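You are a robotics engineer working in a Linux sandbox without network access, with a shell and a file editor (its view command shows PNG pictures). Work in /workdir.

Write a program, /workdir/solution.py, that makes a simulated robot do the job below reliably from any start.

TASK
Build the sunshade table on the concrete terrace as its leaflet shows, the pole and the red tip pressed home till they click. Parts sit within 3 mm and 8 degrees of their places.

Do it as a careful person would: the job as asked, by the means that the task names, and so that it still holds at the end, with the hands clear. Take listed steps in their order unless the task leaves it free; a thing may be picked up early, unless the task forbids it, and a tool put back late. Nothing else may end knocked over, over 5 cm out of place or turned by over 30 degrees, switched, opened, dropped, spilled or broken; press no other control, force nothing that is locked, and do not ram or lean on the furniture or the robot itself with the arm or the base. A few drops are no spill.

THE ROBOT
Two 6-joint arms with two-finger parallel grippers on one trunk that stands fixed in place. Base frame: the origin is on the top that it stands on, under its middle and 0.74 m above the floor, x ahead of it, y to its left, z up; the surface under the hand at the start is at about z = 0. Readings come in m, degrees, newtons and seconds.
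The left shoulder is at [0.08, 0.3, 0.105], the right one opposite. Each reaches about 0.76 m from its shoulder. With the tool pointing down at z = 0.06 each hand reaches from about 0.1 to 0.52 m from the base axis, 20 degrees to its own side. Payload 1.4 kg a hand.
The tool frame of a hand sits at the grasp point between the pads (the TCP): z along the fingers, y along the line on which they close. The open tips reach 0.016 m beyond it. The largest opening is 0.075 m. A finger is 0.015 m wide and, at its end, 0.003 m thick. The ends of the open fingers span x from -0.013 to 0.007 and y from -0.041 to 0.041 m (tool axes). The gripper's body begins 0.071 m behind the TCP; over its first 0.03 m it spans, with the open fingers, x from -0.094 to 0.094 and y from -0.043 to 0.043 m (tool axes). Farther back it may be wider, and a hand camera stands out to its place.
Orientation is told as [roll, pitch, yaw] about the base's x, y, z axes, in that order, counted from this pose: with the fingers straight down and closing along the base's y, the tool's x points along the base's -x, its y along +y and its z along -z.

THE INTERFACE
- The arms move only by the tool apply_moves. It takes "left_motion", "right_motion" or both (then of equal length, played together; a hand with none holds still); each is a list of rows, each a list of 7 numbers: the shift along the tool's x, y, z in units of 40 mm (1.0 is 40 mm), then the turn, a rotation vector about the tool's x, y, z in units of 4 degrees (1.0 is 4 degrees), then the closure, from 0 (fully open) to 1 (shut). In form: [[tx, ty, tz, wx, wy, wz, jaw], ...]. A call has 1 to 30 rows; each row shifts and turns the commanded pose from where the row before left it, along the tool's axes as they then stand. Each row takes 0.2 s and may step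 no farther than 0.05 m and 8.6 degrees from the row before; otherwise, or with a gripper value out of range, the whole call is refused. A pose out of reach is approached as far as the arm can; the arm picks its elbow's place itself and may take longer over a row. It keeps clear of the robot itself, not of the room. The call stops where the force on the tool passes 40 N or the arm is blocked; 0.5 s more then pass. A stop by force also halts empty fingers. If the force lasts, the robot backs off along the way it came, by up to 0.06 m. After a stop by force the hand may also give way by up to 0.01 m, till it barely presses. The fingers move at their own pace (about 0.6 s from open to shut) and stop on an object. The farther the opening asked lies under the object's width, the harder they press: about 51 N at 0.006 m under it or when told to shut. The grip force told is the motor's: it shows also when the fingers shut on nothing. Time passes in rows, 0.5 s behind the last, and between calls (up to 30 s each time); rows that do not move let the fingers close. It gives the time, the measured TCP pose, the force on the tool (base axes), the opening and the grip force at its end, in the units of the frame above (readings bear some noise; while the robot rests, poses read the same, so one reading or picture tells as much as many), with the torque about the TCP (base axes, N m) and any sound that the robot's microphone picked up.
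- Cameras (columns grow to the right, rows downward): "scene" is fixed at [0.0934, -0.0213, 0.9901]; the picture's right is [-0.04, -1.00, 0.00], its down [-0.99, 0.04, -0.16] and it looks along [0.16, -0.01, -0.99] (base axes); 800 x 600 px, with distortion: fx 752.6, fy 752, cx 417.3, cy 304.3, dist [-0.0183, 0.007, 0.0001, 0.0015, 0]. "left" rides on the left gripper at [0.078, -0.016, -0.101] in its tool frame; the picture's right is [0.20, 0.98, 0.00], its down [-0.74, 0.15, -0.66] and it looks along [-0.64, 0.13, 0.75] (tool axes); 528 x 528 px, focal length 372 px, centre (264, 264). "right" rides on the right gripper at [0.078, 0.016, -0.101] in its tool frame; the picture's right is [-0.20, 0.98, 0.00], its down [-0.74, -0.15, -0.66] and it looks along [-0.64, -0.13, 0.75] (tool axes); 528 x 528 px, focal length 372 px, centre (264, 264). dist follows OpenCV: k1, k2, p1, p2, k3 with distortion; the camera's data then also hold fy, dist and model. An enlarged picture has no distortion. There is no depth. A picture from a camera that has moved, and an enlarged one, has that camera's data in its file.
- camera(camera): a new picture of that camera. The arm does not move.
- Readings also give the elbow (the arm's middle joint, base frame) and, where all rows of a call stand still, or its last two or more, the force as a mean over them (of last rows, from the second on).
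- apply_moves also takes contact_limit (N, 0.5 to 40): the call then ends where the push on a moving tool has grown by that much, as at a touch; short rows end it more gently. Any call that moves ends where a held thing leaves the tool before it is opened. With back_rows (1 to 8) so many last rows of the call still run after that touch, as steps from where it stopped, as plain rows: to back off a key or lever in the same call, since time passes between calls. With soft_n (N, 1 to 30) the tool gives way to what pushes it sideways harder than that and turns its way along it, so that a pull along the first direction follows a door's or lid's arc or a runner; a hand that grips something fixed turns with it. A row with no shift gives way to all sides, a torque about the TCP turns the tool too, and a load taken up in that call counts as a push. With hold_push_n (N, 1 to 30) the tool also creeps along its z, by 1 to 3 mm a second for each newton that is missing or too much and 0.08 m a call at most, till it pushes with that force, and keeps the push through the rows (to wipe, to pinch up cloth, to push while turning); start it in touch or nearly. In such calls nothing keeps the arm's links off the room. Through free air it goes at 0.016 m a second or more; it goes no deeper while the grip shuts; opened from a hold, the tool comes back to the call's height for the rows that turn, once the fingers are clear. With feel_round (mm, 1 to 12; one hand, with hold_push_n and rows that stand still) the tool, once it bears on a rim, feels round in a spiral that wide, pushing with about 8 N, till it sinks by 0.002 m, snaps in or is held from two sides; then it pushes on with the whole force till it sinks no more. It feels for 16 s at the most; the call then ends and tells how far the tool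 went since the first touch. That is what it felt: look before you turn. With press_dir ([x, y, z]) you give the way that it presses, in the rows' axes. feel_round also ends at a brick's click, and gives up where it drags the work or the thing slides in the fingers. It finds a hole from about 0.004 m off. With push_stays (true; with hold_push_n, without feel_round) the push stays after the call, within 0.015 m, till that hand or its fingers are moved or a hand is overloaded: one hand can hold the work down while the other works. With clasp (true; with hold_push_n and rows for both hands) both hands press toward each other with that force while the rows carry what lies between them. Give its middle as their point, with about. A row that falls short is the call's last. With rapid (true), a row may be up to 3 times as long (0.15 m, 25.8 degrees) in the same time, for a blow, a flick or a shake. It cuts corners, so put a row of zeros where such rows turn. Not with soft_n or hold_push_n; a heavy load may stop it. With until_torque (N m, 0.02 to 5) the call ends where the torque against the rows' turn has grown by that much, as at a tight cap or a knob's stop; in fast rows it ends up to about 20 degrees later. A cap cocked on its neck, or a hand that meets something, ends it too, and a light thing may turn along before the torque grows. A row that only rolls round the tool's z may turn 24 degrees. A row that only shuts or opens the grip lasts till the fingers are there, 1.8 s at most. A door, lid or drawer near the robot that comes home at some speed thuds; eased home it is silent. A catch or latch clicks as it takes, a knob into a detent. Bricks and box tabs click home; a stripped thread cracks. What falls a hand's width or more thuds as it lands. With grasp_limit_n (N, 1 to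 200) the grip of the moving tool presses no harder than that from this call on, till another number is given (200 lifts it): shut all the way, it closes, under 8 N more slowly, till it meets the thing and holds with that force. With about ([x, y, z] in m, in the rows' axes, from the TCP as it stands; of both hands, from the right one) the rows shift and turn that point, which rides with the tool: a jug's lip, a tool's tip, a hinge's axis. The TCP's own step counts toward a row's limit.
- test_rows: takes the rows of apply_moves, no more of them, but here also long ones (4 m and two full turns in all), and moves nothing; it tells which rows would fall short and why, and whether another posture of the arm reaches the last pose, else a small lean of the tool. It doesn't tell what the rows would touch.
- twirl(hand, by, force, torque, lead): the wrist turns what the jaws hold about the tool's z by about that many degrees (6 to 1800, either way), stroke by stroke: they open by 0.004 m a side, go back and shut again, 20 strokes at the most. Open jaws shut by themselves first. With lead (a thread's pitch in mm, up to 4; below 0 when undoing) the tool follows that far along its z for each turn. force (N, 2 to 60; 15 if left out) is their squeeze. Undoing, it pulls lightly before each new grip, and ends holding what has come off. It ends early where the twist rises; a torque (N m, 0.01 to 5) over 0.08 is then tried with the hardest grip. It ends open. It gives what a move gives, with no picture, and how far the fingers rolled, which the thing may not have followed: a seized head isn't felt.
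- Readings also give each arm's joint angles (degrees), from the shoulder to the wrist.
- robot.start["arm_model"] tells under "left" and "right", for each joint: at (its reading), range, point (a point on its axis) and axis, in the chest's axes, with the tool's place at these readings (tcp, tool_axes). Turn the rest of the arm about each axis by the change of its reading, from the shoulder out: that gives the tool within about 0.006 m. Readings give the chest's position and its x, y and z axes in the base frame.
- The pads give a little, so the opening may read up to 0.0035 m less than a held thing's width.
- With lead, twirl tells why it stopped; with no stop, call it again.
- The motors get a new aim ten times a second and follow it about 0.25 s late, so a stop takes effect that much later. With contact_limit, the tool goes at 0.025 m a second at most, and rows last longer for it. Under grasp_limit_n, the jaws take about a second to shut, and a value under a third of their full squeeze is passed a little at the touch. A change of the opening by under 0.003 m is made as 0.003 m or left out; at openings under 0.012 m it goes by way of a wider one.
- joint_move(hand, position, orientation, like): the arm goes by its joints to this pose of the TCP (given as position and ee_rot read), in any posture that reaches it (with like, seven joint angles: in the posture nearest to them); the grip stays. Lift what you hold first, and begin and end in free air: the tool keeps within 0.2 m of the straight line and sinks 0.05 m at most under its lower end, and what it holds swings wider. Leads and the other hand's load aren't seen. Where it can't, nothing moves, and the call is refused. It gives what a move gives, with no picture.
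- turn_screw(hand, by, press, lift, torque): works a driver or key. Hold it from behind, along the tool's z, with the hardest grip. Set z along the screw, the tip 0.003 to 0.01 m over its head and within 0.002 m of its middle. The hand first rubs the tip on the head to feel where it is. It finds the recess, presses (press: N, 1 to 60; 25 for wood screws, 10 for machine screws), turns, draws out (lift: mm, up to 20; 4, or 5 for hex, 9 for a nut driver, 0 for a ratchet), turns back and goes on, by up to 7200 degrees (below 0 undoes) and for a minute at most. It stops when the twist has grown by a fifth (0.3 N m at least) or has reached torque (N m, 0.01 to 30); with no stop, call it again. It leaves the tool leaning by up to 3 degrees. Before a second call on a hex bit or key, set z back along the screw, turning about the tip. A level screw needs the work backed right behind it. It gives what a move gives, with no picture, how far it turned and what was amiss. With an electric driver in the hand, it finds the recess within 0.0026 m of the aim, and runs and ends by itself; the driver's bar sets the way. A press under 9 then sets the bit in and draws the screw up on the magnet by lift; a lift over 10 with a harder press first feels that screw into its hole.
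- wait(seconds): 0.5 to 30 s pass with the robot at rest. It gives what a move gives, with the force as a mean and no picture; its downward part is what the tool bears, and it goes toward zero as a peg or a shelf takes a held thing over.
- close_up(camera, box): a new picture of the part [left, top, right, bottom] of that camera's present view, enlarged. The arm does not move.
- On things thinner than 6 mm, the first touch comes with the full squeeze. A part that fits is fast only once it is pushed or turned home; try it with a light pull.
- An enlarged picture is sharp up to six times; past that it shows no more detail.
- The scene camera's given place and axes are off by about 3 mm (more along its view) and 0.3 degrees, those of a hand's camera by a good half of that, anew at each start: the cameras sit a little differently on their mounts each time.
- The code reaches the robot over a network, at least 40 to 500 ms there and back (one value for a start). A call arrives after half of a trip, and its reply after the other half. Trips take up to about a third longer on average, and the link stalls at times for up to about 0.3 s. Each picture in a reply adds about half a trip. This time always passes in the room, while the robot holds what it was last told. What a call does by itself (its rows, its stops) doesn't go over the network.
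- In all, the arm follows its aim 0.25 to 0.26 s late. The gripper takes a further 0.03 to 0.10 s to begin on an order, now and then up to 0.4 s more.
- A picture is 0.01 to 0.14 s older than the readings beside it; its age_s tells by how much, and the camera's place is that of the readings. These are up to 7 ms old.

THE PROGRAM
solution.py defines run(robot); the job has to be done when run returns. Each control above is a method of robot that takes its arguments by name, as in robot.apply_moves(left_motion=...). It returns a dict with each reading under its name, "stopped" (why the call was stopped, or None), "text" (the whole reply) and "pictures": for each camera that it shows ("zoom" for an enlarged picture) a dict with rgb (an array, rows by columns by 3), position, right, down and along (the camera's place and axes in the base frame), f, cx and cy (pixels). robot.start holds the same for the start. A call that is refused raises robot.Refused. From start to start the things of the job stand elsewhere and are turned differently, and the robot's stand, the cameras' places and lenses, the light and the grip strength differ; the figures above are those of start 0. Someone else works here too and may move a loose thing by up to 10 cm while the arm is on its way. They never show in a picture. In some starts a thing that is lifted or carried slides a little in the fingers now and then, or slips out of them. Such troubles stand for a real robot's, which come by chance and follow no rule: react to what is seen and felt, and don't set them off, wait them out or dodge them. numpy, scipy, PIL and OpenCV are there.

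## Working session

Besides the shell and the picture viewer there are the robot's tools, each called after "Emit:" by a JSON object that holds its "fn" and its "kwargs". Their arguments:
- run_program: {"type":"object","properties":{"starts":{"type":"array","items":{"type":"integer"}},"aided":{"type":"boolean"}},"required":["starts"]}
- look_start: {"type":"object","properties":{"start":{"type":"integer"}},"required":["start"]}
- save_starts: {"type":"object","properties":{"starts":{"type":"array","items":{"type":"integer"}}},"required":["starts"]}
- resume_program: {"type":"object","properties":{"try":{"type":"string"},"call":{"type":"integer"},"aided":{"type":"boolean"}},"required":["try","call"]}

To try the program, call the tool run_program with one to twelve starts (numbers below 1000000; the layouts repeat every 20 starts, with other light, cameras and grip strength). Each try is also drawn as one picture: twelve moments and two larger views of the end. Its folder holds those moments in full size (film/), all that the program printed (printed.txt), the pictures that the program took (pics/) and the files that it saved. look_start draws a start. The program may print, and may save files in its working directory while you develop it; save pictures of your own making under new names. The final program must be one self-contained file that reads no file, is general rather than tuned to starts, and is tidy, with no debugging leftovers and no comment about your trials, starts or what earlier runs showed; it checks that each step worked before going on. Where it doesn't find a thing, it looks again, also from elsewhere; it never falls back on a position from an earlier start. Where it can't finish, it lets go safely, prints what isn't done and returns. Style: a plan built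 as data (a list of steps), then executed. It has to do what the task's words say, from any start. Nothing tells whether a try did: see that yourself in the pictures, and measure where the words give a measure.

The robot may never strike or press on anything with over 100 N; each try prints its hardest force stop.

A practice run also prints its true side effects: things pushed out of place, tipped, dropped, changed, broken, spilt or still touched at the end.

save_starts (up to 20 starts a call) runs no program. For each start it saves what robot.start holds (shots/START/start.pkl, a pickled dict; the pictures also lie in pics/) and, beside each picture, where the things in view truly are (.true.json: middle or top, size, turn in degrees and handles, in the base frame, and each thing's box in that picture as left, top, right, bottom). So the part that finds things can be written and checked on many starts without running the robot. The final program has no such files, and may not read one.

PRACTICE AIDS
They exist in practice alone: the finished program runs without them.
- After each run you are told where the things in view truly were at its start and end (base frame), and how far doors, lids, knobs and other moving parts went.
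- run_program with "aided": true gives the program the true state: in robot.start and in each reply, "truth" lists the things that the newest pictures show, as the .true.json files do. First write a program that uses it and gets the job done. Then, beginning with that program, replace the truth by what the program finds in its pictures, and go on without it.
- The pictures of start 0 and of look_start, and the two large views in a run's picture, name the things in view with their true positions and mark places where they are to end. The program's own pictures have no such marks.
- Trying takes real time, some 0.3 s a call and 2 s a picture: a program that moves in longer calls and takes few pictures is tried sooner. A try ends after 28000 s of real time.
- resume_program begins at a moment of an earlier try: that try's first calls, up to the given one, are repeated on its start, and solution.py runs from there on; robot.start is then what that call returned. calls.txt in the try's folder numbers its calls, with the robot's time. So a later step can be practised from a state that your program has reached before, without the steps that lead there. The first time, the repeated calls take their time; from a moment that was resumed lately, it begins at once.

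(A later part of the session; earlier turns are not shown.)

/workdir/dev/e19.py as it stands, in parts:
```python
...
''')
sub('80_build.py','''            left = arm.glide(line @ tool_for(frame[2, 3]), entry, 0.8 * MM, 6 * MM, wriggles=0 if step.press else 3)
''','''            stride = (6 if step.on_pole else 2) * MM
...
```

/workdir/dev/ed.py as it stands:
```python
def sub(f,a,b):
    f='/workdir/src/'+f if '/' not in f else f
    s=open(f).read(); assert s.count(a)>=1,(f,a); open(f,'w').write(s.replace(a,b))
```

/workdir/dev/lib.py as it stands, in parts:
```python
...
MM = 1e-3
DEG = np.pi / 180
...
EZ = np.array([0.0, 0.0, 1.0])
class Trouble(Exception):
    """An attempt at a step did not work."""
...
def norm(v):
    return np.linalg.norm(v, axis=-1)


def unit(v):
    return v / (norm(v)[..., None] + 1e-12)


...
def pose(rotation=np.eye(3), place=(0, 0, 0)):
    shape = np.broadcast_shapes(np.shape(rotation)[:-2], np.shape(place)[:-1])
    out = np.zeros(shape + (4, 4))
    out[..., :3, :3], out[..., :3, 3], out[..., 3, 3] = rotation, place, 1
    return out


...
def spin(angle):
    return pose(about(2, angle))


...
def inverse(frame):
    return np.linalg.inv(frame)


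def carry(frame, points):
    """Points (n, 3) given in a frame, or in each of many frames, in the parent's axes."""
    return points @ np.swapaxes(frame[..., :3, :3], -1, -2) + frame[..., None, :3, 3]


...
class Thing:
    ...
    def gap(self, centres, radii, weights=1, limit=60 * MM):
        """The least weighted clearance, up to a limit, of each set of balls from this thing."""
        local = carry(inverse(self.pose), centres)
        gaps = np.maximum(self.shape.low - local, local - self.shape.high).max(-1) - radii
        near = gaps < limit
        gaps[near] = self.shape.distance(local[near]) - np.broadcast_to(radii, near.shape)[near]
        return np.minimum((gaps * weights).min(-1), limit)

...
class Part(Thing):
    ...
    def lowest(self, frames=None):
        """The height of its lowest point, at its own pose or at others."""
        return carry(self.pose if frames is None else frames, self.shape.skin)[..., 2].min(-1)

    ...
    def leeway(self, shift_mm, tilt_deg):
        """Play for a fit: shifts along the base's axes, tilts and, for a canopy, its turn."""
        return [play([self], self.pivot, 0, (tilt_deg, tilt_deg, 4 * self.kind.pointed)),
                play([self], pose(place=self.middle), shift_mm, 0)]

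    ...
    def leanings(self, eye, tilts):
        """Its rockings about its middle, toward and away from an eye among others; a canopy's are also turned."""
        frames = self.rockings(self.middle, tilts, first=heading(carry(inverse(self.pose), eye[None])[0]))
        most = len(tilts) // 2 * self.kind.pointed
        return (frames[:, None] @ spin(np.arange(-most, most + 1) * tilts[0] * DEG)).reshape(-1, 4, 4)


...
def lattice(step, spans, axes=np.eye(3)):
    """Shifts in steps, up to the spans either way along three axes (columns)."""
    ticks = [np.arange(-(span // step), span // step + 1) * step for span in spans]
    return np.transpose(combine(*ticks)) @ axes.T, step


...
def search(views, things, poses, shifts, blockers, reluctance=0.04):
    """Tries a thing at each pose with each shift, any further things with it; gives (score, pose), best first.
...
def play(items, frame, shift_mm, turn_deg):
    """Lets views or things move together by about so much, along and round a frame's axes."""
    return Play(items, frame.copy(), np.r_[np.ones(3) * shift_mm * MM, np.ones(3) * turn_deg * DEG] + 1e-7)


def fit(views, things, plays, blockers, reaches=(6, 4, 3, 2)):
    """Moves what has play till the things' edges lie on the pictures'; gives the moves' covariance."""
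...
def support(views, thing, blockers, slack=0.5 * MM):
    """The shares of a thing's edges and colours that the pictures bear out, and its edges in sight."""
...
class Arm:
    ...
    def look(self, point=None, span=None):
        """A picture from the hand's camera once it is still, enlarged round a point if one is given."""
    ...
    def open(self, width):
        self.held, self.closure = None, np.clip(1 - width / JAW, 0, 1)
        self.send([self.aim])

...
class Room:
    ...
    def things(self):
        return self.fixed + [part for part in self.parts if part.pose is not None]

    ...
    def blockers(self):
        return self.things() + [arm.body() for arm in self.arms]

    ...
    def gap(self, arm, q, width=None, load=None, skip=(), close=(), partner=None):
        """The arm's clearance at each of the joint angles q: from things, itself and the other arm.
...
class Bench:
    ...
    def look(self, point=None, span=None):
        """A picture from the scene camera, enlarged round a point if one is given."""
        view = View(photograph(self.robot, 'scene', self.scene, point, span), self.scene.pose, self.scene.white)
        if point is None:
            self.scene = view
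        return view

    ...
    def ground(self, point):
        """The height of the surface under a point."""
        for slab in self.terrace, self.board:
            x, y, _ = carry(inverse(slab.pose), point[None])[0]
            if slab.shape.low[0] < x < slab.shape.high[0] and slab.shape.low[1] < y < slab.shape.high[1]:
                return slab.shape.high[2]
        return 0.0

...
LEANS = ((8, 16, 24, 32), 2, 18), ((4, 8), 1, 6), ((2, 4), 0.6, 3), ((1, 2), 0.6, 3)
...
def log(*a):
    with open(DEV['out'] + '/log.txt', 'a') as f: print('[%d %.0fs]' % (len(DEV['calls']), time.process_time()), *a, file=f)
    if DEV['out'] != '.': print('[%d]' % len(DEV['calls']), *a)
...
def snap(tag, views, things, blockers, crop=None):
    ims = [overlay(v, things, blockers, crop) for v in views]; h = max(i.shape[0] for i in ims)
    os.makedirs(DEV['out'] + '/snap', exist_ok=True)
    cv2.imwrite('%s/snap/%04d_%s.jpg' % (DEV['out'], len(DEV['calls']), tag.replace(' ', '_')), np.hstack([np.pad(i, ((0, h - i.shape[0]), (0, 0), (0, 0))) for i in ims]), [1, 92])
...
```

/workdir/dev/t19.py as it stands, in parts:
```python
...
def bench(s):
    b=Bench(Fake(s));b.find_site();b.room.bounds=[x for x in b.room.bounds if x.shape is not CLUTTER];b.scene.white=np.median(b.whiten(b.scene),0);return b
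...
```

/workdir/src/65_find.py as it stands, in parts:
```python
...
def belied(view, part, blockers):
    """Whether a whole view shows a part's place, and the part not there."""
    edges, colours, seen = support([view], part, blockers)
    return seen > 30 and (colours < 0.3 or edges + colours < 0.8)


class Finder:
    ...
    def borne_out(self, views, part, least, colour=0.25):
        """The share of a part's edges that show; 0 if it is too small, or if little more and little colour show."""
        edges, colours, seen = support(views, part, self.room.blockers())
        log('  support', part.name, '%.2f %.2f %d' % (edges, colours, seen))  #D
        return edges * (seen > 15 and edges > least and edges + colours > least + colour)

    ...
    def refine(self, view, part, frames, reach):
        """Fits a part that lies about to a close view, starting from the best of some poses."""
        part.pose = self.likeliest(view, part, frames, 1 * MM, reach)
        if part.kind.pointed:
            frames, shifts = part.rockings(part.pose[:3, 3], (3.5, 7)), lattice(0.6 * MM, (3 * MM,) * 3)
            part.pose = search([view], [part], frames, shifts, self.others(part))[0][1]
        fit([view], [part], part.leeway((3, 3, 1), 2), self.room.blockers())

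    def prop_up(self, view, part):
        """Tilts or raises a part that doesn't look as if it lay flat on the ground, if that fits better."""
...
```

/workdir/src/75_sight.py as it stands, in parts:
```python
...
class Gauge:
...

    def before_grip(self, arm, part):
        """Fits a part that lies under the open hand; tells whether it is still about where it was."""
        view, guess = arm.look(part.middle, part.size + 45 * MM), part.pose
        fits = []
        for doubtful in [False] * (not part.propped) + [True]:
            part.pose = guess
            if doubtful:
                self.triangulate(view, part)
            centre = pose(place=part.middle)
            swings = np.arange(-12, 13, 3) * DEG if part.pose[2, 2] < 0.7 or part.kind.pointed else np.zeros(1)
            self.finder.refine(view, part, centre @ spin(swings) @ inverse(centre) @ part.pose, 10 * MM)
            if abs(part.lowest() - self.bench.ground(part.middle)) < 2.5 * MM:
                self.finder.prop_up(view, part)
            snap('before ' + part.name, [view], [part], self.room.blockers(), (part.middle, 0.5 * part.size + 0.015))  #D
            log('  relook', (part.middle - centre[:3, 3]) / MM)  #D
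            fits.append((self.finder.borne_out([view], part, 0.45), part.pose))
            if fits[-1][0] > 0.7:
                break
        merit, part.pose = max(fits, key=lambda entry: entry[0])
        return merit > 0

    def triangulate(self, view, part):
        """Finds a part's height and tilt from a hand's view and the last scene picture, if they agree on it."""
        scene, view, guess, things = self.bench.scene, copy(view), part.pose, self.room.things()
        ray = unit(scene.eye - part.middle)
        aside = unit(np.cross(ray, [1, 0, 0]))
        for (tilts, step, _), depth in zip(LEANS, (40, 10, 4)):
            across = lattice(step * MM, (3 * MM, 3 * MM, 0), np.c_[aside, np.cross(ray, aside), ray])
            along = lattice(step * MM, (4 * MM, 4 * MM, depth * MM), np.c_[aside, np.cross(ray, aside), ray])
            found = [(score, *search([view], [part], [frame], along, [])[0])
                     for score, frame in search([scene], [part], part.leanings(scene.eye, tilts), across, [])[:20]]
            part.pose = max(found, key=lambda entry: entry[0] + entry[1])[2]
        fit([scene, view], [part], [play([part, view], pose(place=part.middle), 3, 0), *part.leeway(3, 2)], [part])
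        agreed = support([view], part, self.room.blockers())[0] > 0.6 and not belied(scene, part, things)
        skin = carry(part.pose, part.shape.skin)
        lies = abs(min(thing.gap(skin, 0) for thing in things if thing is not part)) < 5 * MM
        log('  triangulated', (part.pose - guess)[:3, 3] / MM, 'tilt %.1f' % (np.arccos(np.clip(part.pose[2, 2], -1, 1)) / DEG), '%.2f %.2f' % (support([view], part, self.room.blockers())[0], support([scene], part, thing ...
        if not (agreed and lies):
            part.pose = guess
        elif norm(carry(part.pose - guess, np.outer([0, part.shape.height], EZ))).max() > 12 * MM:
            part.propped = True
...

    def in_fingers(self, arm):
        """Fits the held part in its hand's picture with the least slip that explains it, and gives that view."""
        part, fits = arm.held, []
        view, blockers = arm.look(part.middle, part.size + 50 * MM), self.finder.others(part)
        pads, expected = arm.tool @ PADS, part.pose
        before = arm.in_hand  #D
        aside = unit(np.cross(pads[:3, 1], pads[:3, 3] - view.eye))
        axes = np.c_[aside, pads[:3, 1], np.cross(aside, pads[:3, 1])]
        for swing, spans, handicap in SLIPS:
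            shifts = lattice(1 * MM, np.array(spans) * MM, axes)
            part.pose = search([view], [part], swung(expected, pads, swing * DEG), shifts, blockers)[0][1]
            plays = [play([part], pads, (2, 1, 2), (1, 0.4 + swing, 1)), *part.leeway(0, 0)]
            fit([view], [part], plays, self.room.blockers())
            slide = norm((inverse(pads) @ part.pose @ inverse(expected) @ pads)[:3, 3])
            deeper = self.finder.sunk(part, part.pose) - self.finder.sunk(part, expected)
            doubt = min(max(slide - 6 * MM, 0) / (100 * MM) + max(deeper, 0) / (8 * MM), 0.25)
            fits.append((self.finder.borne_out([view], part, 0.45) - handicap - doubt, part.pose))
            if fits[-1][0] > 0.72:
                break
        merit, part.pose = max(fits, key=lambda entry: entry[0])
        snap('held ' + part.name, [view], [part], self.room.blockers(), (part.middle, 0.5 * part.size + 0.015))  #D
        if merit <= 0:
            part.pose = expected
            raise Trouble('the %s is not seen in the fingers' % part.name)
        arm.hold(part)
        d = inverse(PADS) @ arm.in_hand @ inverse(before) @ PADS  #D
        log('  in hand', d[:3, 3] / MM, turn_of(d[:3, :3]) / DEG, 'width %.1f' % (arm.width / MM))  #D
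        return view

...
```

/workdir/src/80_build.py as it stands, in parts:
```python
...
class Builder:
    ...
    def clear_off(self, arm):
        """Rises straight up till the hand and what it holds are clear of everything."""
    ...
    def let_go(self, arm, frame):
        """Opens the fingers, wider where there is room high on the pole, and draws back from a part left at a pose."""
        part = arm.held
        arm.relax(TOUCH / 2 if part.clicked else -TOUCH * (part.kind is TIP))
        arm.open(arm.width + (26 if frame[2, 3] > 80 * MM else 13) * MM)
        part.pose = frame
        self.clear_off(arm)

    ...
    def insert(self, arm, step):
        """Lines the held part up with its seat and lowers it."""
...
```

```bash
cd /workdir && cat dev/t49.py; echo ------; cat dev/t33.py; echo ------; cat dev/t20.py; echo -----; cat dev/t44.py | head -40; echo ----; cat dev/t50.py; ls runs | tail -50; cat build.py
```

```text
"""before_grip on snapshots against the truth; env LIB, PROP, OFF (mm along the scene ray)"""
import sys,glob,os,time,importlib;sys.path.insert(0,'dev')
lib=importlib.import_module(os.environ.get('LIB','lib'));import snapshot
globals().update({k:v for k,v in vars(lib).items() if not k.startswith('__')})
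from replay import *
DEV['out']='view';LOG=[]
lib.log=lambda *a:LOG.append(' '.join(map(str,a)))
if not os.environ.get('SNAP'): lib.snap=lambda *a:None
for run in sys.argv[1:]:
    run,_,at=run.partition(':');rp=Replay(run)
    for f in sorted(glob.glob(run+'/state/*%s_before_grip.pkl'%at)):
        i=int(os.path.basename(f)[:4]);rp.i=i;b,(arm,part)=snapshot.restore(lib,f,rp);DEV['calls'][:]=[0]*i
        if os.environ.get('ONLY','') not in part.name: continue
        j=max(k for k in range(i) if rp.calls[k][0]=='camera' and rp.calls[k][1]['camera']=='scene')
        b.bench.scene=View(decode(rp.calls[j][2])['pictures']['scene'],b.bench.scene.pose,b.bench.scene.white)
        part.propped=bool(os.environ.get('PROP'));LOG[:]=[];t=time.time()
        part.pose=pose(place=float(os.environ.get('OFF',0))*MM*unit(b.bench.scene.eye-part.middle))@part.pose
        try: ok=b.gauge.before_grip(arm,part)
        except Trouble as e: ok='T'
        except End as e: print(f,e);continue
        tr=[t for c in rp.calls[:rp.i] for t in c[2].get('truth') or []]
        ter=[x for x in tr if x['name']=='concrete terrace'];msg=''
        c=[x for x in rp.calls[rp.i-1][2].get('truth') or [] if x['name']==TRUE_NAMES.get(part.name,part.name)]
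        if c and ter:
            off=np.r_[b.bench.terrace.pose[:2,3]-ter[-1]['centre'][:2],0]
            x=min(c,key=lambda x:norm(x['centre']+off-part.middle));msg='err %s tilt %.0f/%s'%((part.middle-x['centre']-off)/MM,np.arccos(np.clip(part.pose[2,2],-1,1))/DEG,x['tilt'])
        print(run[5:],i,part.name[:11],bool(ok) if ok!='T' else ok,msg,'|',' '.join(' '.join(l.split()[-3:-2]) if 'support' in l else l.strip() for l in LOG if 'relook' not in l),'%.0fs'%(time.time()-t),flush=True)
------
"""survey on snapshots: close-ups are the recorded ones that cover the point, else cut from the whole picture"""
import sys,glob,os,time;sys.path.insert(0,'dev')
import lib,snapshot
from lib import *
from replay import *
DEV['out']='view'
if not os.environ.get('SNAP'): lib.snap=lambda *a:None
def job(run,f,rp):
    i=int(os.path.basename(f)[:4]);b,_=snapshot.restore(lib,f,rp)
    j=next(k for k in range(i,len(rp.calls)) if rp.calls[k][0]=='camera' and rp.calls[k][1]['camera']=='scene')
    for k in range(i,j):
        if rp.calls[k][0]=='apply_moves':
            for a in b.room.arms: a.drift=np.eye(4);a.note(tool_reading(rp.calls[k][2],a.hand))
    DEV['calls'][:]=[(0,0,{})]*j+[rp.calls[j]];DEV['ter']=None
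    zooms=[];k=j+1
    while rp.calls[k][0]=='close_up': zooms.append(rp.calls[k]);k+=1
    whole=decode(rp.calls[j][2])['pictures']['scene']
    def photo(robot,camera,w,point,span):
        if point is None: return whole
        px=w.pixels(point);half=max(w.size[0]/12,.5*span*w.focal/norm(point-w.eye))
        for z in zooms:
            l,t,r,bo=z[1]['box']
            if abs(px-[(l+r)/2,(t+bo)/2]).max()<.3*half and .7<(bo-t)/2/half<1.5: return decode(z[2])['pictures']['zoom']
        v=View(whole,w.pose);s=300/half;o=px-[half*4/3,half];print('      (cut)')
        return dict(rgb=cv2.warpAffine(v.rgb,np.array([[s,0,-o[0]*s],[0,s,-o[1]*s]]),(800,600),flags=cv2.INTER_CUBIC),f=v.focal*s,cx=(v.centre[0]-o[0])*s+.5,cy=(v.centre[1]-o[1])*s+.5)
    lib.photograph=photo
    for p in b.finder.loose():
        if os.environ.get('LOSE','-') in p.name: p.pose=None
    t=time.time();print('==',run,i);b.finder.sweep(b.bench);print('%.0f s'%(time.time()-t))
for run in sys.argv[1:]:
    run,_,at=run.partition(':');rp=Replay(run)
    job(run,sorted(glob.glob(run+'/state/*%s_attempt.pkl'%at))[0],rp)
------
import sys;sys.path.insert(0,'dev')
from t19 import *
import lib
lib.log=lambda *a:None
import os;ONLY=[x for x in os.environ.get("ONLY","").split(",") if x]
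P=pickle.load(open('dev/poses.pkl','rb'))
def plan(pl,p,st):
    try: return pl.plan([p],st)
    except Trouble: return Pick(np.inf)
def describe(pl,p,st,pk):
    o='%s%s %.0f t%.0f'%('/' if abs(p.pose[2,2])<.5 else '',pk.arm.hand[0],pk.cost,np.arccos(-pk.tool[2,2])/DEG)
    if pl.care<1: o+=' care%.1f'%pl.care
    if pk.stop is not None:
        o+=' VIA'+('^' if pk.stop[2,2]>.5 else '')
        p.pose=pk.stop;pk=plan(pl,p,st)
        return o+' '+(describe(pl,p,st,pk) if pk.arm else 'FAIL')
    G=inverse(pk.part_pose)@pk.tool;c,t=pl.on_seat(pk.arm,p,st,G[None])
    if st.press: o+=' L%.0f'%(leverage(pk.arm,pk.arm.solve(t[0]))/MM)
    elif st.on_pole: o+=' d%.0f'%((t[0]@inverse(G))[2,3]/MM-st.seat[1])
    return o
for s in map(int,sys.argv[1:]):
    b=bench(s);b.choose_rests()
    for a in b.arms: a.q=b.rests[a][0]
    parts=b.room.parts
    have=list(P[s])
    for p in parts:
        c=[h for h in have if h[0]==TRUE_NAMES.get(p.name,p.name)] or [h for h in P[(s+20)%40] if h[0]==TRUE_NAMES.get(p.name,p.name)]
        if c: p.pose=c[0][1]; have=[h for h in have if h is not c[0]]
        if p.kind.holder: p.pose=b.held_by_board(p.kind)
    pl=Planner(b);out=[];t0=time.time()
    for p,st in zip(parts,PLAN):
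        if ONLY and p.kind.name not in ONLY: pass
        elif p.pose is None: out.append('-')
        else:
            pk=plan(pl,p,st)
            out.append(describe(pl,p,st,pk) if pk.arm else 'FAIL')
        p.seat=seat_of(st);p.pose=b.terrace.pose@p.seat
    print(s,' | '.join(out),'%.0fs'%(time.time()-t0),flush=True)
-----
"""finding the leaning table top"""
import sys,json;sys.path.insert(0,'dev')
import lib,snapshot
from lib import *
DEV['out']='view'
def pic(k):
    f='runs/027_start69/pics/'+k
    p=json.load(open(f+'.json'));p['rgb']=cv2.imread(f+'.png')[...,::-1].copy();return p
class R:
    start=pickle.load(open('runs/028_start69/rec.pkl','rb'))
    def close_up(s,**k): return {'pictures':{'zoom':pic(s.z)}}
    def camera(s,**k): return {'pictures':{'scene':pic('543_scene')}}
r=R()
b,(step,)=snapshot.restore(lib,'runs/028_start69/state/0383_attempt.pkl',r)
for a in b.room.arms: a.q=b.bench.rests[a][0]
part=b.room.parts[4];part.pose=None
v=b.bench.look()
print(b.finder.blots(v,part))
G=list(b.finder.guesses(v,part))
for g in G: print((inverse(b.bench.terrace.pose)@g)[:3,3]/MM)
for z in '544_zoom','545_zoom','546_zoom':
    r.z=z;DEV['calls'][:]=[0]*int(z[:3])
    print(b.finder.examine(b.bench,part,G[0]),(inverse(b.bench.terrace.pose)@part.pose)[:3,2:]*[100,1000],part.lowest()/MM)
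pk=b.planner.plan([part],step);print(pk.arm.hand,pk.cost,b.planner.care)
----
"""pole guesses drawn on the scene picture"""
import sys,glob,os,time;sys.path.insert(0,'dev')
import lib,snapshot
from lib import *
from replay import *
DEV['out']='view';ims=[]
for run in sys.argv[1:]:
    run,_,at=run.partition(':');rp=Replay(run);f=sorted(glob.glob(run+'/state/*%s_attempt.pkl'%at))[0]
    i=int(os.path.basename(f)[:4]);b,_=snapshot.restore(lib,f,rp)
    j=next(k for k in range(i,len(rp.calls)) if rp.calls[k][0]=='camera' and rp.calls[k][1]['camera']=='scene')
    for a in b.room.arms: a.q=b.bench.rests[a][0]
    lib.photograph=lambda *a:decode(rp.calls[j][2])['pictures']['scene']
    v=b.bench.look();p=b.room.parts[2];p.pose=None;t=time.time()
    G=list(b.finder.guesses(v,p));print(time.time()-t)
    for g in G: print((inverse(b.bench.terrace.pose)@g)[:3,2:].T*[[100],[1000]])
    ims.append(np.hstack([overlay(v,[Thing('p',p.shape,g) for g in G],[]),np.repeat((v.likeness('wood')*255).astype('u1')[...,None],3,2)]))
cv2.imwrite('view/a.png',np.vstack(ims))
027_start67
027_start68
027_start69
027_start70
027_start71
028_start60
028_start69
029_start69
030_start69
031_start58
031_start59
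031_start72
031_start73
031_start74
031_start75
031_start76
031_start77
031_start78
031_start79
031_start80
031_start81
032_start0
032_start1
032_start10
032_start12
032_start15
032_start17
032_start19
032_start2
032_start3
032_start5
032_start6
032_start7
033_start82
033_start83
033_start84
033_start85
033_start86
033_start87
033_start88
033_start89
033_start90
033_start91
033_start92
033_start93
034_start6
035_start0
036_start2
037_start3
038_start17
import glob,sys,re
mode=sys.argv[1] if len(sys.argv)>1 else 'dev'
extra=sys.argv[2:]
files=sorted(glob.glob('/workdir/src/*.py'))
src=''.join(open(f).read() for f in files)
if mode=='final':
    src=''.join(l for l in src.splitlines(True) if not l.rstrip().endswith('#D')).rstrip()+'\n'
else:
    src+=''.join(open(f).read() for f in extra)+open('/workdir/dev/hooks.py').read()
open('/workdir/solution.py' if mode!='lib' else '/workdir/dev/lib.py','w').write(src)
compile(src,'solution','exec');print(mode,len(src.splitlines()),'lines')
```

```bash
cd /workdir && cat dev/ed.py && cat src/30_vision.py && sed -n 1,138p src/20_shapes.py
```

```text
def sub(f,a,b):
    f='/workdir/src/'+f if '/' not in f else f
    s=open(f).read(); assert s.count(a)>=1,(f,a); open(f,'w').write(s.replace(a,b))

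# ---------------------------------------------------------------- pictures

class View:
    """A picture with its camera's pose in the base frame; white is the camera's colour cast."""

    def __init__(self, picture, frame, white=np.ones(3)):
        self.rgb, self.pose, self.white = np.asarray(picture['rgb']), frame, white
        self.focal, self.centre = picture['f'], np.array([picture['cx'], picture['cy']]) - 0.5
        if picture.get('dist') is not None:
            lens, ideal = (np.array([[self.focal, 0, self.centre[0]], [0, fy, self.centre[1]], [0, 0, 1]])
                           for fy in (picture.get('fy', self.focal), self.focal))
            self.rgb = cv2.undistort(self.rgb, lens, np.array(picture['dist']), None, ideal)
        self.size = np.array(self.rgb.shape[1::-1])
        tone = cv2.GaussianBlur(np.log(self.rgb.astype('f4') + 40), (0, 0), 0.7)
        self.tone = 2 * tone - tone.mean(2, keepdims=True)
        self.maps = {}

    @property
    def eye(self):
        return self.pose[:3, 3]

    def pixels(self, points):
        local = (points - self.eye) @ self.pose[:3, :3]
        return local[..., :2] / np.maximum(local[..., 2:], MM) * self.focal + self.centre

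    def grain(self, points):
        """The pixels, one at least, to the smallest detail that the shapes get right at these points."""
        return max(1.0, 0.3 * MM * self.focal / np.median(norm(points - self.eye)))

    def on_level(self, pixel, z):
        """Where the ray through a pixel meets the level at height z."""
        ray = self.pose[:3, :3] @ np.r_[pixel - self.centre, self.focal]
        return self.eye + ray * (z - self.eye[2]) / min(ray[2], -1e-6)

    def shows(self, points, blockers):
        pixels = self.pixels(points)
        seen = ((pixels > 3) & (pixels < self.size - 4)).all(1)
        for blocker in blockers:
            seen[seen] = ~blocker.hides(self.eye, points[seen])
        return seen

    def covered(self, things):
        """For each pixel, whether it lies within the hull of one of some things."""
        mask = np.zeros(self.rgb.shape[:2], 'u1')
        for thing in things:
            corners = self.pixels(carry(thing.pose, thing.shape.skin)).clip(-9999, 9999).astype('i4')
            cv2.fillConvexPoly(mask, cv2.convexHull(corners), 1)
        return mask > 0

    def outline(self, thing, blockers):
        """The thing's edges in sight: points, their normals in the picture, and their kinds."""
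        edges = thing.shape.edges(carry(inverse(thing.pose), self.eye[None])[0])
        points = carry(thing.pose, edges[:, :3])
        along = self.pixels(points + 0.1 * MM * edges[:, 3:6] @ thing.pose[:3, :3].T) - self.pixels(points)
        long_enough = norm(along) > 0.03 * MM * self.focal / norm(points - self.eye)
        seen = self.shows(points, blockers) & long_enough
        return points[seen], unit(along[seen])[:, ::-1] * [1, -1], edges[seen, 6]

    def coloured(self, thing, blockers):
        """The thing's surface points in sight, by colour."""
        bands = [(name, carry(thing.pose, points)) for name, points in thing.shape.colours]
        return [(name, points[self.shows(points, blockers)]) for name, points in bands]

    def likeness(self, colour):
        """For each pixel, from 0 to 1, how well it goes with a colour of the kit."""
        if colour not in self.maps:
            rgb = cv2.GaussianBlur(self.rgb, (0, 0), 0.8) / (255 * self.white)
            hue, depth, light = cv2.split(cv2.cvtColor(rgb.astype('f4'), cv2.COLOR_RGB2HSV))
            middle, spread, least, most, dimmest = COLOURS[colour]
            self.maps[colour] = np.clip(np.minimum.reduce([
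                (spread - abs(wrap(hue - middle, 360))) / 6, (depth - least) / (0.3 * least + 0.02),
                (most - depth) / 0.08, (light - dimmest) / (0.6 * dimmest)]) + 0.5, 0, 1)
        return self.maps[colour]

    def weighted(self, colour, weights):
        """The same view with a colour counting more or less from pixel to pixel."""
        twin = copy(self)
        twin.maps = {**self.maps, colour: self.likeness(colour) * weights}
        return twin

    def edginess(self, shrink):
        """For eight directions, how near each pixel of a shrunk picture lies to such an edge."""
        if shrink not in self.maps:
            small = cv2.resize(self.tone, None, fx=1 / shrink, fy=1 / shrink, interpolation=cv2.INTER_AREA)
            gx, gy = cv2.Sobel(small, -1, 1, 0) / 8, cv2.Sobel(small, -1, 0, 1) / 8
            xx, xy, yy = (gx * gx).sum(2), (gx * gy).sum(2), (gy * gy).sum(2)
            layers = []
            for angle in np.arange(8) * np.pi / 8:
                c, s = float(np.cos(angle)), float(np.sin(angle))
                across = np.clip(c * c * xx + 2 * c * s * xy + s * s * yy, 0, xx + yy)
                lead = np.maximum(np.sqrt(across) - 1.5 * np.sqrt(xx + yy - across), 0)
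                layers.append(cv2.GaussianBlur(np.tanh(lead / 0.03), (0, 0), 1.0))
            self.maps[shrink] = np.array(layers) - 0.5 * np.mean(layers, 0)
        return self.maps[shrink]

    def match(self, points, normals, thin, reach):
        """Looks across each expected edge: where the picture's edge is, and how clear it is."""
        pixels, offsets = self.pixels(points), np.arange(-reach - 2, reach + 2.01, 0.5)
        line = pixels[:, None] + offsets[:, None] * normals[:, None]
        aside = (normals[:, ::-1] * [-1, 1])[:, None]
        tone = sum(cv2.remap(self.tone, (line + k * aside).astype('f4'), None, cv2.INTER_LINEAR,
                             borderMode=cv2.BORDER_REPLICATE) for k in (-1.5, 0, 1.5)) / 3
        grey = tone.mean(2)
        before, after = grey[:, :-8] - grey[:, 4:-4], grey[:, 8:] - grey[:, 4:-4]
        groove = np.where(np.minimum(before, after) > 0, 3.5 * (before + after), 0)
        strength = np.where(thin[:, None] > 0, groove, norm(tone[:, 6:-2] - tone[:, 2:-6]))
        a, b, c, offsets = strength[:, :-2], strength[:, 1:-1], strength[:, 2:], offsets[5:-5]
        merit = np.where((b >= a) & (b > c) & (b > 0.04), np.tanh(b / 0.2), 0)
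        best = np.arange(len(points)), (merit * np.exp(-1.4 * (offsets / reach) ** 2)).argmax(1)
        between = np.clip((a - c)[best] / np.minimum((a - 2 * b + c)[best], -1e-6), -1, 1) / 4
        return pixels + (offsets[best[1]] + between)[:, None] * normals, merit[best]


def look_up(layers, pixels, *layer):
    """Values of a map at pixels; 0 outside it."""
    x, y = np.moveaxis(np.rint(pixels).astype(int), -1, 0)
    height, width = layers.shape[-2:]
    inside = (x >= 0) & (x < width) & (y >= 0) & (y < height)
    return layers[(*layer, y.clip(0, height - 1), x.clip(0, width - 1))] * inside


def directions(normals):
    """Each edge's direction, one of eight, and a weight by which rare directions count for more."""
    layer = np.rint(heading(normals) / (np.pi / 8)).astype(int) % 8
    weight = np.bincount(layer)[layer] ** -0.5
    return layer, weight * len(weight) / (weight.sum() + 1e-9)


def lattice(step, spans, axes=np.eye(3)):
    """Shifts in steps, up to the spans either way along three axes (columns)."""
    ticks = [np.arange(-(span // step), span // step + 1) * step for span in spans]
    return np.transpose(combine(*ticks)) @ axes.T, step


def plane_lattice(view, step, reach):
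    return lattice(step, (reach, reach, 0), view.pose[:3, :3])


def search(views, things, poses, shifts, blockers, reluctance=0.04):
    """Tries a thing at each pose with each shift, any further things with it; gives (score, pose), best first.

    reluctance is what the longest shift costs.
    """
    moves, step = shifts
    riding = [np.eye(4) if thing.pose is None else inverse(things[0].pose) @ thing.pose for thing in things]
    found = []
    for frame in poses:
        trial = [Thing(thing.name, thing.shape, frame @ offset) for thing, offset in zip(things, riding)]
        sums, counts = np.zeros((2, len(moves))), np.full((2, 1), 12.0)
        for view in views:
            shrink = int(np.clip(step * view.focal / norm(trial[0].middle - view.eye) / 1.6, 1, 6))
            for thing in trial:
                points, normals, thin = view.outline(thing, trial + blockers)
                keep = np.flatnonzero(thin == 0)
                keep = keep[::1 + len(keep) // 120]
                layer, weight = directions(normals[keep])
                pixels = (view.pixels(points[keep] + moves[:, None]) + 0.5) / shrink - 0.5
                sums[0] += look_up(view.edginess(shrink), pixels, layer) @ weight
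                counts[0] += len(keep)
                for colour, points in view.coloured(thing, trial + blockers):
                    points = points[::1 + len(points) // 40]
                    sums[1] += 0.5 * look_up(view.likeness(colour), view.pixels(points + moves[:, None])).sum(1)
                    counts[1] += len(points)
        score = (sums / counts).sum(0) - reluctance * (norm(moves) / (norm(moves).max() + MM)) ** 2
        found.append((score.max(), pose(place=moves[score.argmax()]) @ frame))
    return sorted(found, key=lambda entry: -entry[0])


Play = namedtuple('Play', 'items frame sigma')


def play(items, frame, shift_mm, turn_deg):
    """Lets views or things move together by about so much, along and round a frame's axes."""
    return Play(items, frame.copy(), np.r_[np.ones(3) * shift_mm * MM, np.ones(3) * turn_deg * DEG] + 1e-7)


def fit(views, things, plays, blockers, reaches=(6, 4, 3, 2)):
    """Moves what has play till the things' edges lie on the pictures'; gives the moves' covariance."""
    starts = [[item.pose for item in p.items] for p in plays]
    stiffness = np.concatenate([p.sigma for p in plays]) ** -2
    x = np.zeros(len(stiffness))
    for reach in reaches:
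        pairs = []
        for view in views:
            for thing in things:
                points, normals, thin = view.outline(thing, blockers)
                if len(points):
                    grain = view.grain(points)
                    pairs.append((view, thing, carry(inverse(thing.pose), points), normals / grain,
                                  *view.match(points, normals, thin, round(reach * grain))))
        for _ in range(4):
            normal, pull = np.diag(stiffness), stiffness * x
            for view, thing, local, normals, seen, merit in pairs:
                points = carry(thing.pose, local)
                pixels, depth = view.pixels(points), (points - view.eye) @ view.pose[:3, 2]
                error = ((pixels - seen) * normals).sum(1)
                slope = np.c_[view.focal * normals, ((view.centre - pixels) * normals).sum(1)]
                slope = slope / depth[:, None] @ view.pose[:3, :3].T
                rows = np.zeros((len(points), len(x)))
                for i, p in enumerate(plays):
                    sign = (thing in p.items) - (view in p.items)
                    if sign:
                        way = sign * slope @ p.frame[:3, :3]
                        rows[:, 6 * i:6 * i + 6] = np.c_[way, np.cross(carry(inverse(p.frame), points), way)]
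                weight = merit / (1 + (error / (0.35 * reach)) ** 2) ** 2
                # An outline may look a little swollen or shrunk, which tells nothing about its distance.
                outward = np.sign(((pixels - view.pixels(thing.middle)) * normals).sum(1))
                swell = rows.T @ (weight * outward) / (weight.sum() + 10)
                weighted = (rows - np.outer(outward, swell)).T * weight
                normal += weighted @ rows
                pull += weighted @ error
            x -= np.linalg.solve(normal, pull)
            moved = {}
            for p, first, move in zip(plays, starts, x.reshape(-1, 6)):
                for item, frame in zip(p.items, first):
                    moved[item] = item.pose = p.frame @ twist(move) @ inverse(p.frame) @ moved.get(item, frame)
    return np.linalg.inv(normal)


def support(views, thing, blockers, slack=0.5 * MM):
    """The shares of a thing's edges and colours that the pictures bear out, and its edges in sight."""
    edges, colours = [np.zeros(0)], [np.zeros(0)]
    for view in views:
        points, normals, thin = view.outline(thing, blockers)
        if len(points):
            allowed = np.maximum(0.8, slack * view.focal / norm(points - view.eye))
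            seen, merit = view.match(points, normals, thin, int(np.median(allowed)) + 2)
            in_place = norm(seen - view.pixels(points)) < allowed
            edges.append(directions(normals)[1] * np.minimum(2 * merit, 1) * in_place)
        colours += [look_up(view.likeness(name), view.pixels(spots)) for name, spots in view.coloured(thing, blockers)]
    edges, colours = np.concatenate(edges), np.concatenate(colours)
    return edges.sum() / max(len(edges), 1), colours.sum() / max(len(colours), 1), len(edges)


# ---------------------------------------------------------------- shapes
# An edge is a row: point, direction, and 1 for a thin dark line or 0 for a step in colour.

def segment(a, b, spacing, thin=0):
    a, b = np.asarray(a, float), np.asarray(b, float)
    n = max(2, int(norm(b - a) / spacing))
    along = (np.arange(n)[:, None] + 0.5) / n
    return np.c_[a + along * (b - a), np.tile(unit(b - a), (n, 1)), np.full(n, thin)]


def loop(corners, spacing, thin=0):
    return np.vstack([segment(a, b, spacing, thin) for a, b in zip(corners, np.roll(corners, -1, 0))])


def circle(radius, z, y=0.0, spacing=2.5 * MM):
    n = int(np.clip(2 * np.pi * radius / spacing, 8, 48))
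    c, s = np.cos(np.arange(n) * 2 * np.pi / n), np.sin(np.arange(n) * 2 * np.pi / n)
    return np.c_[radius * c, y + radius * s, np.full(n, z), -s, c, np.zeros((n, 2))]


class Box:
    """A block between two corners (mm); its upper rim and any marks show as edges."""

    colours = ()

    def __init__(self, low, high, spacing=4, marks=()):
        self.low, self.high = np.array(low) * MM, np.array(high) * MM
        (x0, y0, _), (x1, y1, z) = self.low, self.high
        rim = loop([(x0, y0, z), (x1, y0, z), (x1, y1, z), (x0, y1, z)], spacing * MM)
        self.fixed_edges = np.vstack([rim, *marks])
        self.skin = np.transpose(combine(*zip(self.low, self.high)))

    def distance(self, points):
        out = np.maximum(self.low - points, points - self.high)
        return norm(np.maximum(out, 0)) + np.minimum(out.max(-1), 0)

    def inside(self, points, depth):
        return np.maximum(self.low - points, points - self.high).max(-1) < -depth

    def edges(self, eye):
        return self.fixed_edges


class Lathe:
    """A round thing on its z axis; its profile and the rings that show are (radius, height) in mm.

    colours are (name, from, to) bands of height.  With star, it is open below, with that polygon as its rim.
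    """

    def __init__(self, profile, rings=(), colours=(), star=None):
        self.profile = np.array(profile) * MM
        self.radius, self.height = self.profile.max(0)
        self.low = np.array([-self.radius, -self.radius, 0])
        self.high = np.array([self.radius, self.radius, self.height])
        self.border = np.vstack([(0, 0), self.profile, (0, self.height)])
        self.sides = list(zip(self.profile[:-1], self.profile[1:]))
        self.rings = np.vstack([circle(*ring, spacing=1.5 * MM) for ring in np.array(rings or profile) * MM])
        self.bores = 2 * norm(self.rings[:, :2]) < self.width(self.rings[:, 2]) - 2 * MM
        spacing = max(3 * MM, self.radius / 6)
        nodes = np.vstack([segment((*a, 0), (*b, 0), spacing)[:, :2]
                           for a, b in zip(self.border[:-1], self.border[1:])])
        self.star = np.zeros((0, 7))
        if star is not None:
            self.star, self.sides = loop(np.array(star) * MM, 3 * MM), self.sides[-1:]
            nodes = nodes[nodes[:, 0].argmax() - 1:]
        self.skin = np.vstack([circle(r, z, spacing=spacing)[:, :3] for r, z in nodes])
        self.colours = [(name, self.skin[(self.skin[:, 2] >= a * MM) & (self.skin[:, 2] <= b * MM)])
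                        for name, a, b in colours]

    def width(self, z):
        return 2 * np.interp(z, self.profile[:, 1], self.profile[:, 0], left=-1, right=-1)

    def distance(self, points):
        r, z = np.hypot(points[..., 0], points[..., 1]), points[..., 2]
        nearest = np.inf
        for (r0, z0), (dr, dz) in zip(self.border, np.diff(self.border, axis=0)):
            t = np.clip(((r - r0) * dr + (z - z0) * dz) / (dr * dr + dz * dz), 0, 1)
            nearest = np.minimum(nearest, np.hypot(r - r0 - t * dr, z - z0 - t * dz))
        return np.where(2 * r < self.width(z), -nearest, nearest)

    def inside(self, points, depth):
        return self.distance(points) < -depth

    def edges(self, eye):
        edge_on = abs(eye[2] - self.rings[:, 2]) < 0.25 * norm(eye[:2])
        out = [self.star, self.rings[~(edge_on & (self.bores | (self.rings[:, :2] @ eye[:2] < 0)))]]
        for (r0, z0), (r1, z1) in self.sides:
            if z1 - z0 < 2 * MM:
                continue
            ratio = (r0 + (r1 - r0) * (eye[2] - z0) / (z1 - z0)) / (norm(eye[:2]) + 1e-9)
            for sign in (-1, 1) if abs(ratio) < 1 else ():
                way = about(2, heading(eye) + sign * np.arccos(ratio))[:, 0]
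                out.append(segment(r0 * way + z0 * EZ, r1 * way + z1 * EZ, 1.5 * MM))
        return np.vstack(out)


class Thing:
    """A shape at a pose in the base frame."""

    def __init__(self, name, shape, frame=None):
        self.name, self.shape, self.pose = name, shape, frame

    @property
    def middle(self):
        return carry(self.pose, (self.shape.low + self.shape.high)[None] / 2)[0]

    def gap(self, centres, radii, weights=1, limit=60 * MM):
        """The least weighted clearance, up to a limit, of each set of balls from this thing."""
        local = carry(inverse(self.pose), centres)
        gaps = np.maximum(self.shape.low - local, local - self.shape.high).max(-1) - radii
        near = gaps < limit
        gaps[near] = self.shape.distance(local[near]) - np.broadcast_to(radii, near.shape)[near]
        return np.minimum((gaps * weights).min(-1), limit)

    def hides(self, eye, points):
        local = carry(inverse(self.pose), np.vstack([eye, points]))
        rays = local[1:] - local[0] + 1e-12
        ends = (np.array([self.shape.low, self.shape.high])[:, None] - local[0]) / rays
        first, last = np.maximum(ends.min(0).max(1), 0), np.minimum(ends.max(0).min(1), 1)
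        hit = first < last
        along = first[hit, None] + (last - first)[hit, None] * np.linspace(0.02, 0.98, 20)
        hit[hit] = self.shape.inside(local[0] + along[..., None] * rays[hit, None], 0.15 * MM).any(1)
        return hit


class Balls:
    """Balls (rows of centre and radius) that stand for an arm."""

    def __init__(self, balls):
        self.centres, self.radii = balls[:, :3], balls[:, 3]

    def hides(self, eye, points):
        to, rays = self.centres - eye, points - eye
        along = np.clip(rays @ to.T / (rays ** 2).sum(1)[:, None], 0, 1)
        miss = norm(along[..., None] * rays[:, None] - to)
        return (miss < self.radii + 0.8 * MM)[:, norm(to) > self.radii + 8 * MM].any(1)
```

```bash
cd /workdir && python3 - <<'E'
import sys;sys.path.insert(0,'dev')
from ed import sub
s=open('src/75_sight.py').read()
a=s.index('    def before_grip(');b=s.index('    def in_fingers(')
s=s[:a]+'''    def before_grip(self, arm, part):
        """Fits a part that lies under the open hand; tells whether it is still about where it was."""
        view, guess = arm.look(part.middle, part.size + 45 * MM), part.pose
        fits = [] if part.propped else [self.fit_near(view, part, guess)]
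        if not fits or fits[0][0] < 0.7:
            merit, frame = self.fit_near(view, part, self.triangulate(view, part, guess))
            fits.append((merit - 0.08 * len(fits), frame))
        merit, part.pose = max(fits, key=lambda entry: entry[0])
        return merit > 0

    def fit_near(self, view, part, guess):
        """The merit and the pose of a part fitted to a hand's view, near a guess and at about its height."""
        part.pose = guess
        centre = pose(place=part.middle)
        swings = np.arange(-12, 13, 3) * DEG if guess[2, 2] < 0.7 or part.kind.pointed else np.zeros(1)
        self.finder.refine(view, part, centre @ spin(swings) @ inverse(centre) @ guess, 10 * MM)
        if abs(part.lowest() - self.bench.ground(part.middle)) < 2.5 * MM:
            self.finder.prop_up(view, part)
        snap('before ' + part.name, [view], [part], self.room.blockers(), (part.middle, 0.5 * part.size + 0.015))  #D
        log('  relook', (part.middle - centre[:3, 3]) / MM)  #D
        return self.finder.borne_out([view], part, 0.45), part.pose

    def triangulate(self, view, part, guess):
        """A part's pose by a hand's view and the last scene picture, if they agree on one at which it can lie."""
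        scene, view, things, part.pose = self.bench.scene, copy(view), self.room.things(), guess
        ray = unit(scene.eye - part.middle)
        aside = unit(np.cross(ray, [1, 0, 0]))
        axes = np.c_[aside, np.cross(ray, aside), ray]
        for (tilts, step, _), depth in zip(LEANS, (40, 10, 4)):
            across, along = (lattice(step * MM, np.array(spans) * MM, axes) for spans in ((3, 3, 0), (4, 4, depth)))
            found = [(score, *search([view], [part], [frame], along, [])[0])
                     for score, frame in search([scene], [part], part.leanings(scene.eye, tilts), across, [])[:20]]
            part.pose = max(found, key=lambda entry: entry[0] + entry[1])[2]
        fit([scene, view], [part], [play([part, view], pose(place=part.middle), 3, 0), *part.leeway(3, 2)], [part])
        frames = pose(place=np.outer(sorted(np.arange(-8, 8.1, 0.5), key=abs), ray) * MM) @ part.pose
        gaps = np.min([thing.gap(carry(frames, part.shape.skin), 0) for thing in things if thing is not part], 0)
        lying = frames[abs(gaps) < 1 * MM]
        log('  triangulated', (part.pose - guess)[:3, 3] / MM, 'tilt %.1f' % (np.arccos(np.clip(part.pose[2, 2], -1, 1)) / DEG), '%.2f %.2f' % (support([view], part, self.room.blockers())[0], support([scene], part, things)[0]), len(lying) and (lying[0] - part.pose)[2, 3] / MM)  #D
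        if not len(lying) or support([view], part, self.room.blockers())[0] < 0.6 or belied(scene, part, things):
            return guess
        if norm(carry(lying[0] - guess, np.outer([0, part.shape.height], EZ))).max() < 12 * MM:
            return lying[0]
        part.pose, part.propped = lying[0], True
        raise Trouble('the %s lies otherwise than it seemed' % part.name)

'''+s[b:]
open('src/75_sight.py','w').write(s)
sub('80_build.py',"""        part.pose = frame
        self.clear_off(arm)""","""        part.pose, part.propped = frame, False
        self.clear_off(arm)""")
E
python3 build.py lib; ls -d runs/*/state | tr '\n' ' '; ls runs/*/state/*before_grip.pkl | wc -l; cat dev/snapshot.py
```

```text
lib 2385 lines
runs/020_start1/state runs/020_start10/state runs/020_start11/state runs/020_start3/state runs/020_start4/state runs/020_start9/state runs/021_start1/state runs/021_start12/state runs/021_start14/state runs/021_start15/state runs/021_start17/state runs/021_start18/state runs/021_start19/state runs/021_start2/state runs/021_start5/state runs/021_start6/state runs/021_start8/state runs/022_start0/state runs/022_start15/state runs/022_start6/state runs/023_start31/state runs/024_start35/state runs/024_start37/state runs/028_start60/state runs/028_start69/state runs/032_start0/state runs/032_start10/state runs/032_start12/state runs/032_start17/state runs/032_start2/state runs/032_start3/state runs/032_start5/state runs/032_start6/state 336
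"""snapshot.py RUN...: replays a try with its own source and pickles the builder at chosen moments into RUN/state/"""
import sys,os,pickle,importlib.util,io
sys.path.insert(0,'/workdir/dev')
from replay import *
def constants(m):
    c={}
    for k,v in vars(m).items():
        if k.isupper() and isinstance(v,(m.Box,m.Lathe,m.Kind)): c[k]=v
        if isinstance(v,m.Kind): c[k+'.shape']=v.shape
    for i,s in enumerate(m.PLAN): c['PLAN%d'%i]=s
    return c
def dump(m,obj,path):
    ids={id(v):k for k,v in constants(m).items()}
    class P(pickle.Pickler):
        def persistent_id(s,o):
            if isinstance(o,m.Recorder): return 'robot'
            if isinstance(o,type) and o.__module__==m.__name__: return 'class '+o.__name__
            if isinstance(o,m.View): o.maps={}
            return ids.get(id(o))
    with open(path,'wb') as f: P(f,2).dump(obj)
def restore(m,path,robot):
    c=constants(m)
    class U(pickle.Unpickler):
        def persistent_load(s,k): return robot if k=='robot' else getattr(m,k[6:]) if k.startswith('class ') else c[k]
    out=U(open(path,'rb')).load();b=out[0].bench
    for p in b.room.parts: p.last_foot=getattr(p,"last_foot",np.zeros(3));p.propped=getattr(p,"propped",False);p.colour=p.shape.colours[-1][0]
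    b.room.haunts=getattr(b.room,"haunts",{});b.stand=[t for t in b.room.fixed if t.name=="stand"][0]
    return out
if __name__=='__main__':
  for run in sys.argv[1:]:
    spec=importlib.util.spec_from_file_location('old',run+'/solution.py');m=importlib.util.module_from_spec(spec);sys.modules['old']=m;spec.loader.exec_module(m)
    m.log=m.trace=m.snap=lambda *a:None;m.DEV['out']='/tmp';os.makedirs(run+'/state',exist_ok=True);B=[]
    def hook(cls,name):
        f=getattr(cls,name)
        def g(self,*a):
            if name=='attempt': B[:]=[self]
            scene=B[0].bench.scene;tone=scene.tone;rgb=scene.rgb;scene.tone=scene.rgb=None
            dump(m,(B[0],a),'%s/state/%04d_%s.pkl'%(run,len(m.DEV['calls']),name));scene.tone,scene.rgb=tone,rgb
            return f(self,*a)
        setattr(cls,name,g)
    hook(m.Builder,'attempt');hook(m.Builder,'insert');hook(m.Gauge,'in_fingers');hook(m.Gauge,'line_up');hook(m.Gauge,'measure');hook(m.Gauge,'before_grip')
    try: m.plain_run(m.Recorder(Replay(run,int(os.environ.get("STOP",0)) or None)))
    except End as e: print(e)
    print(run,len(m.DEV['calls']),flush=True)
```

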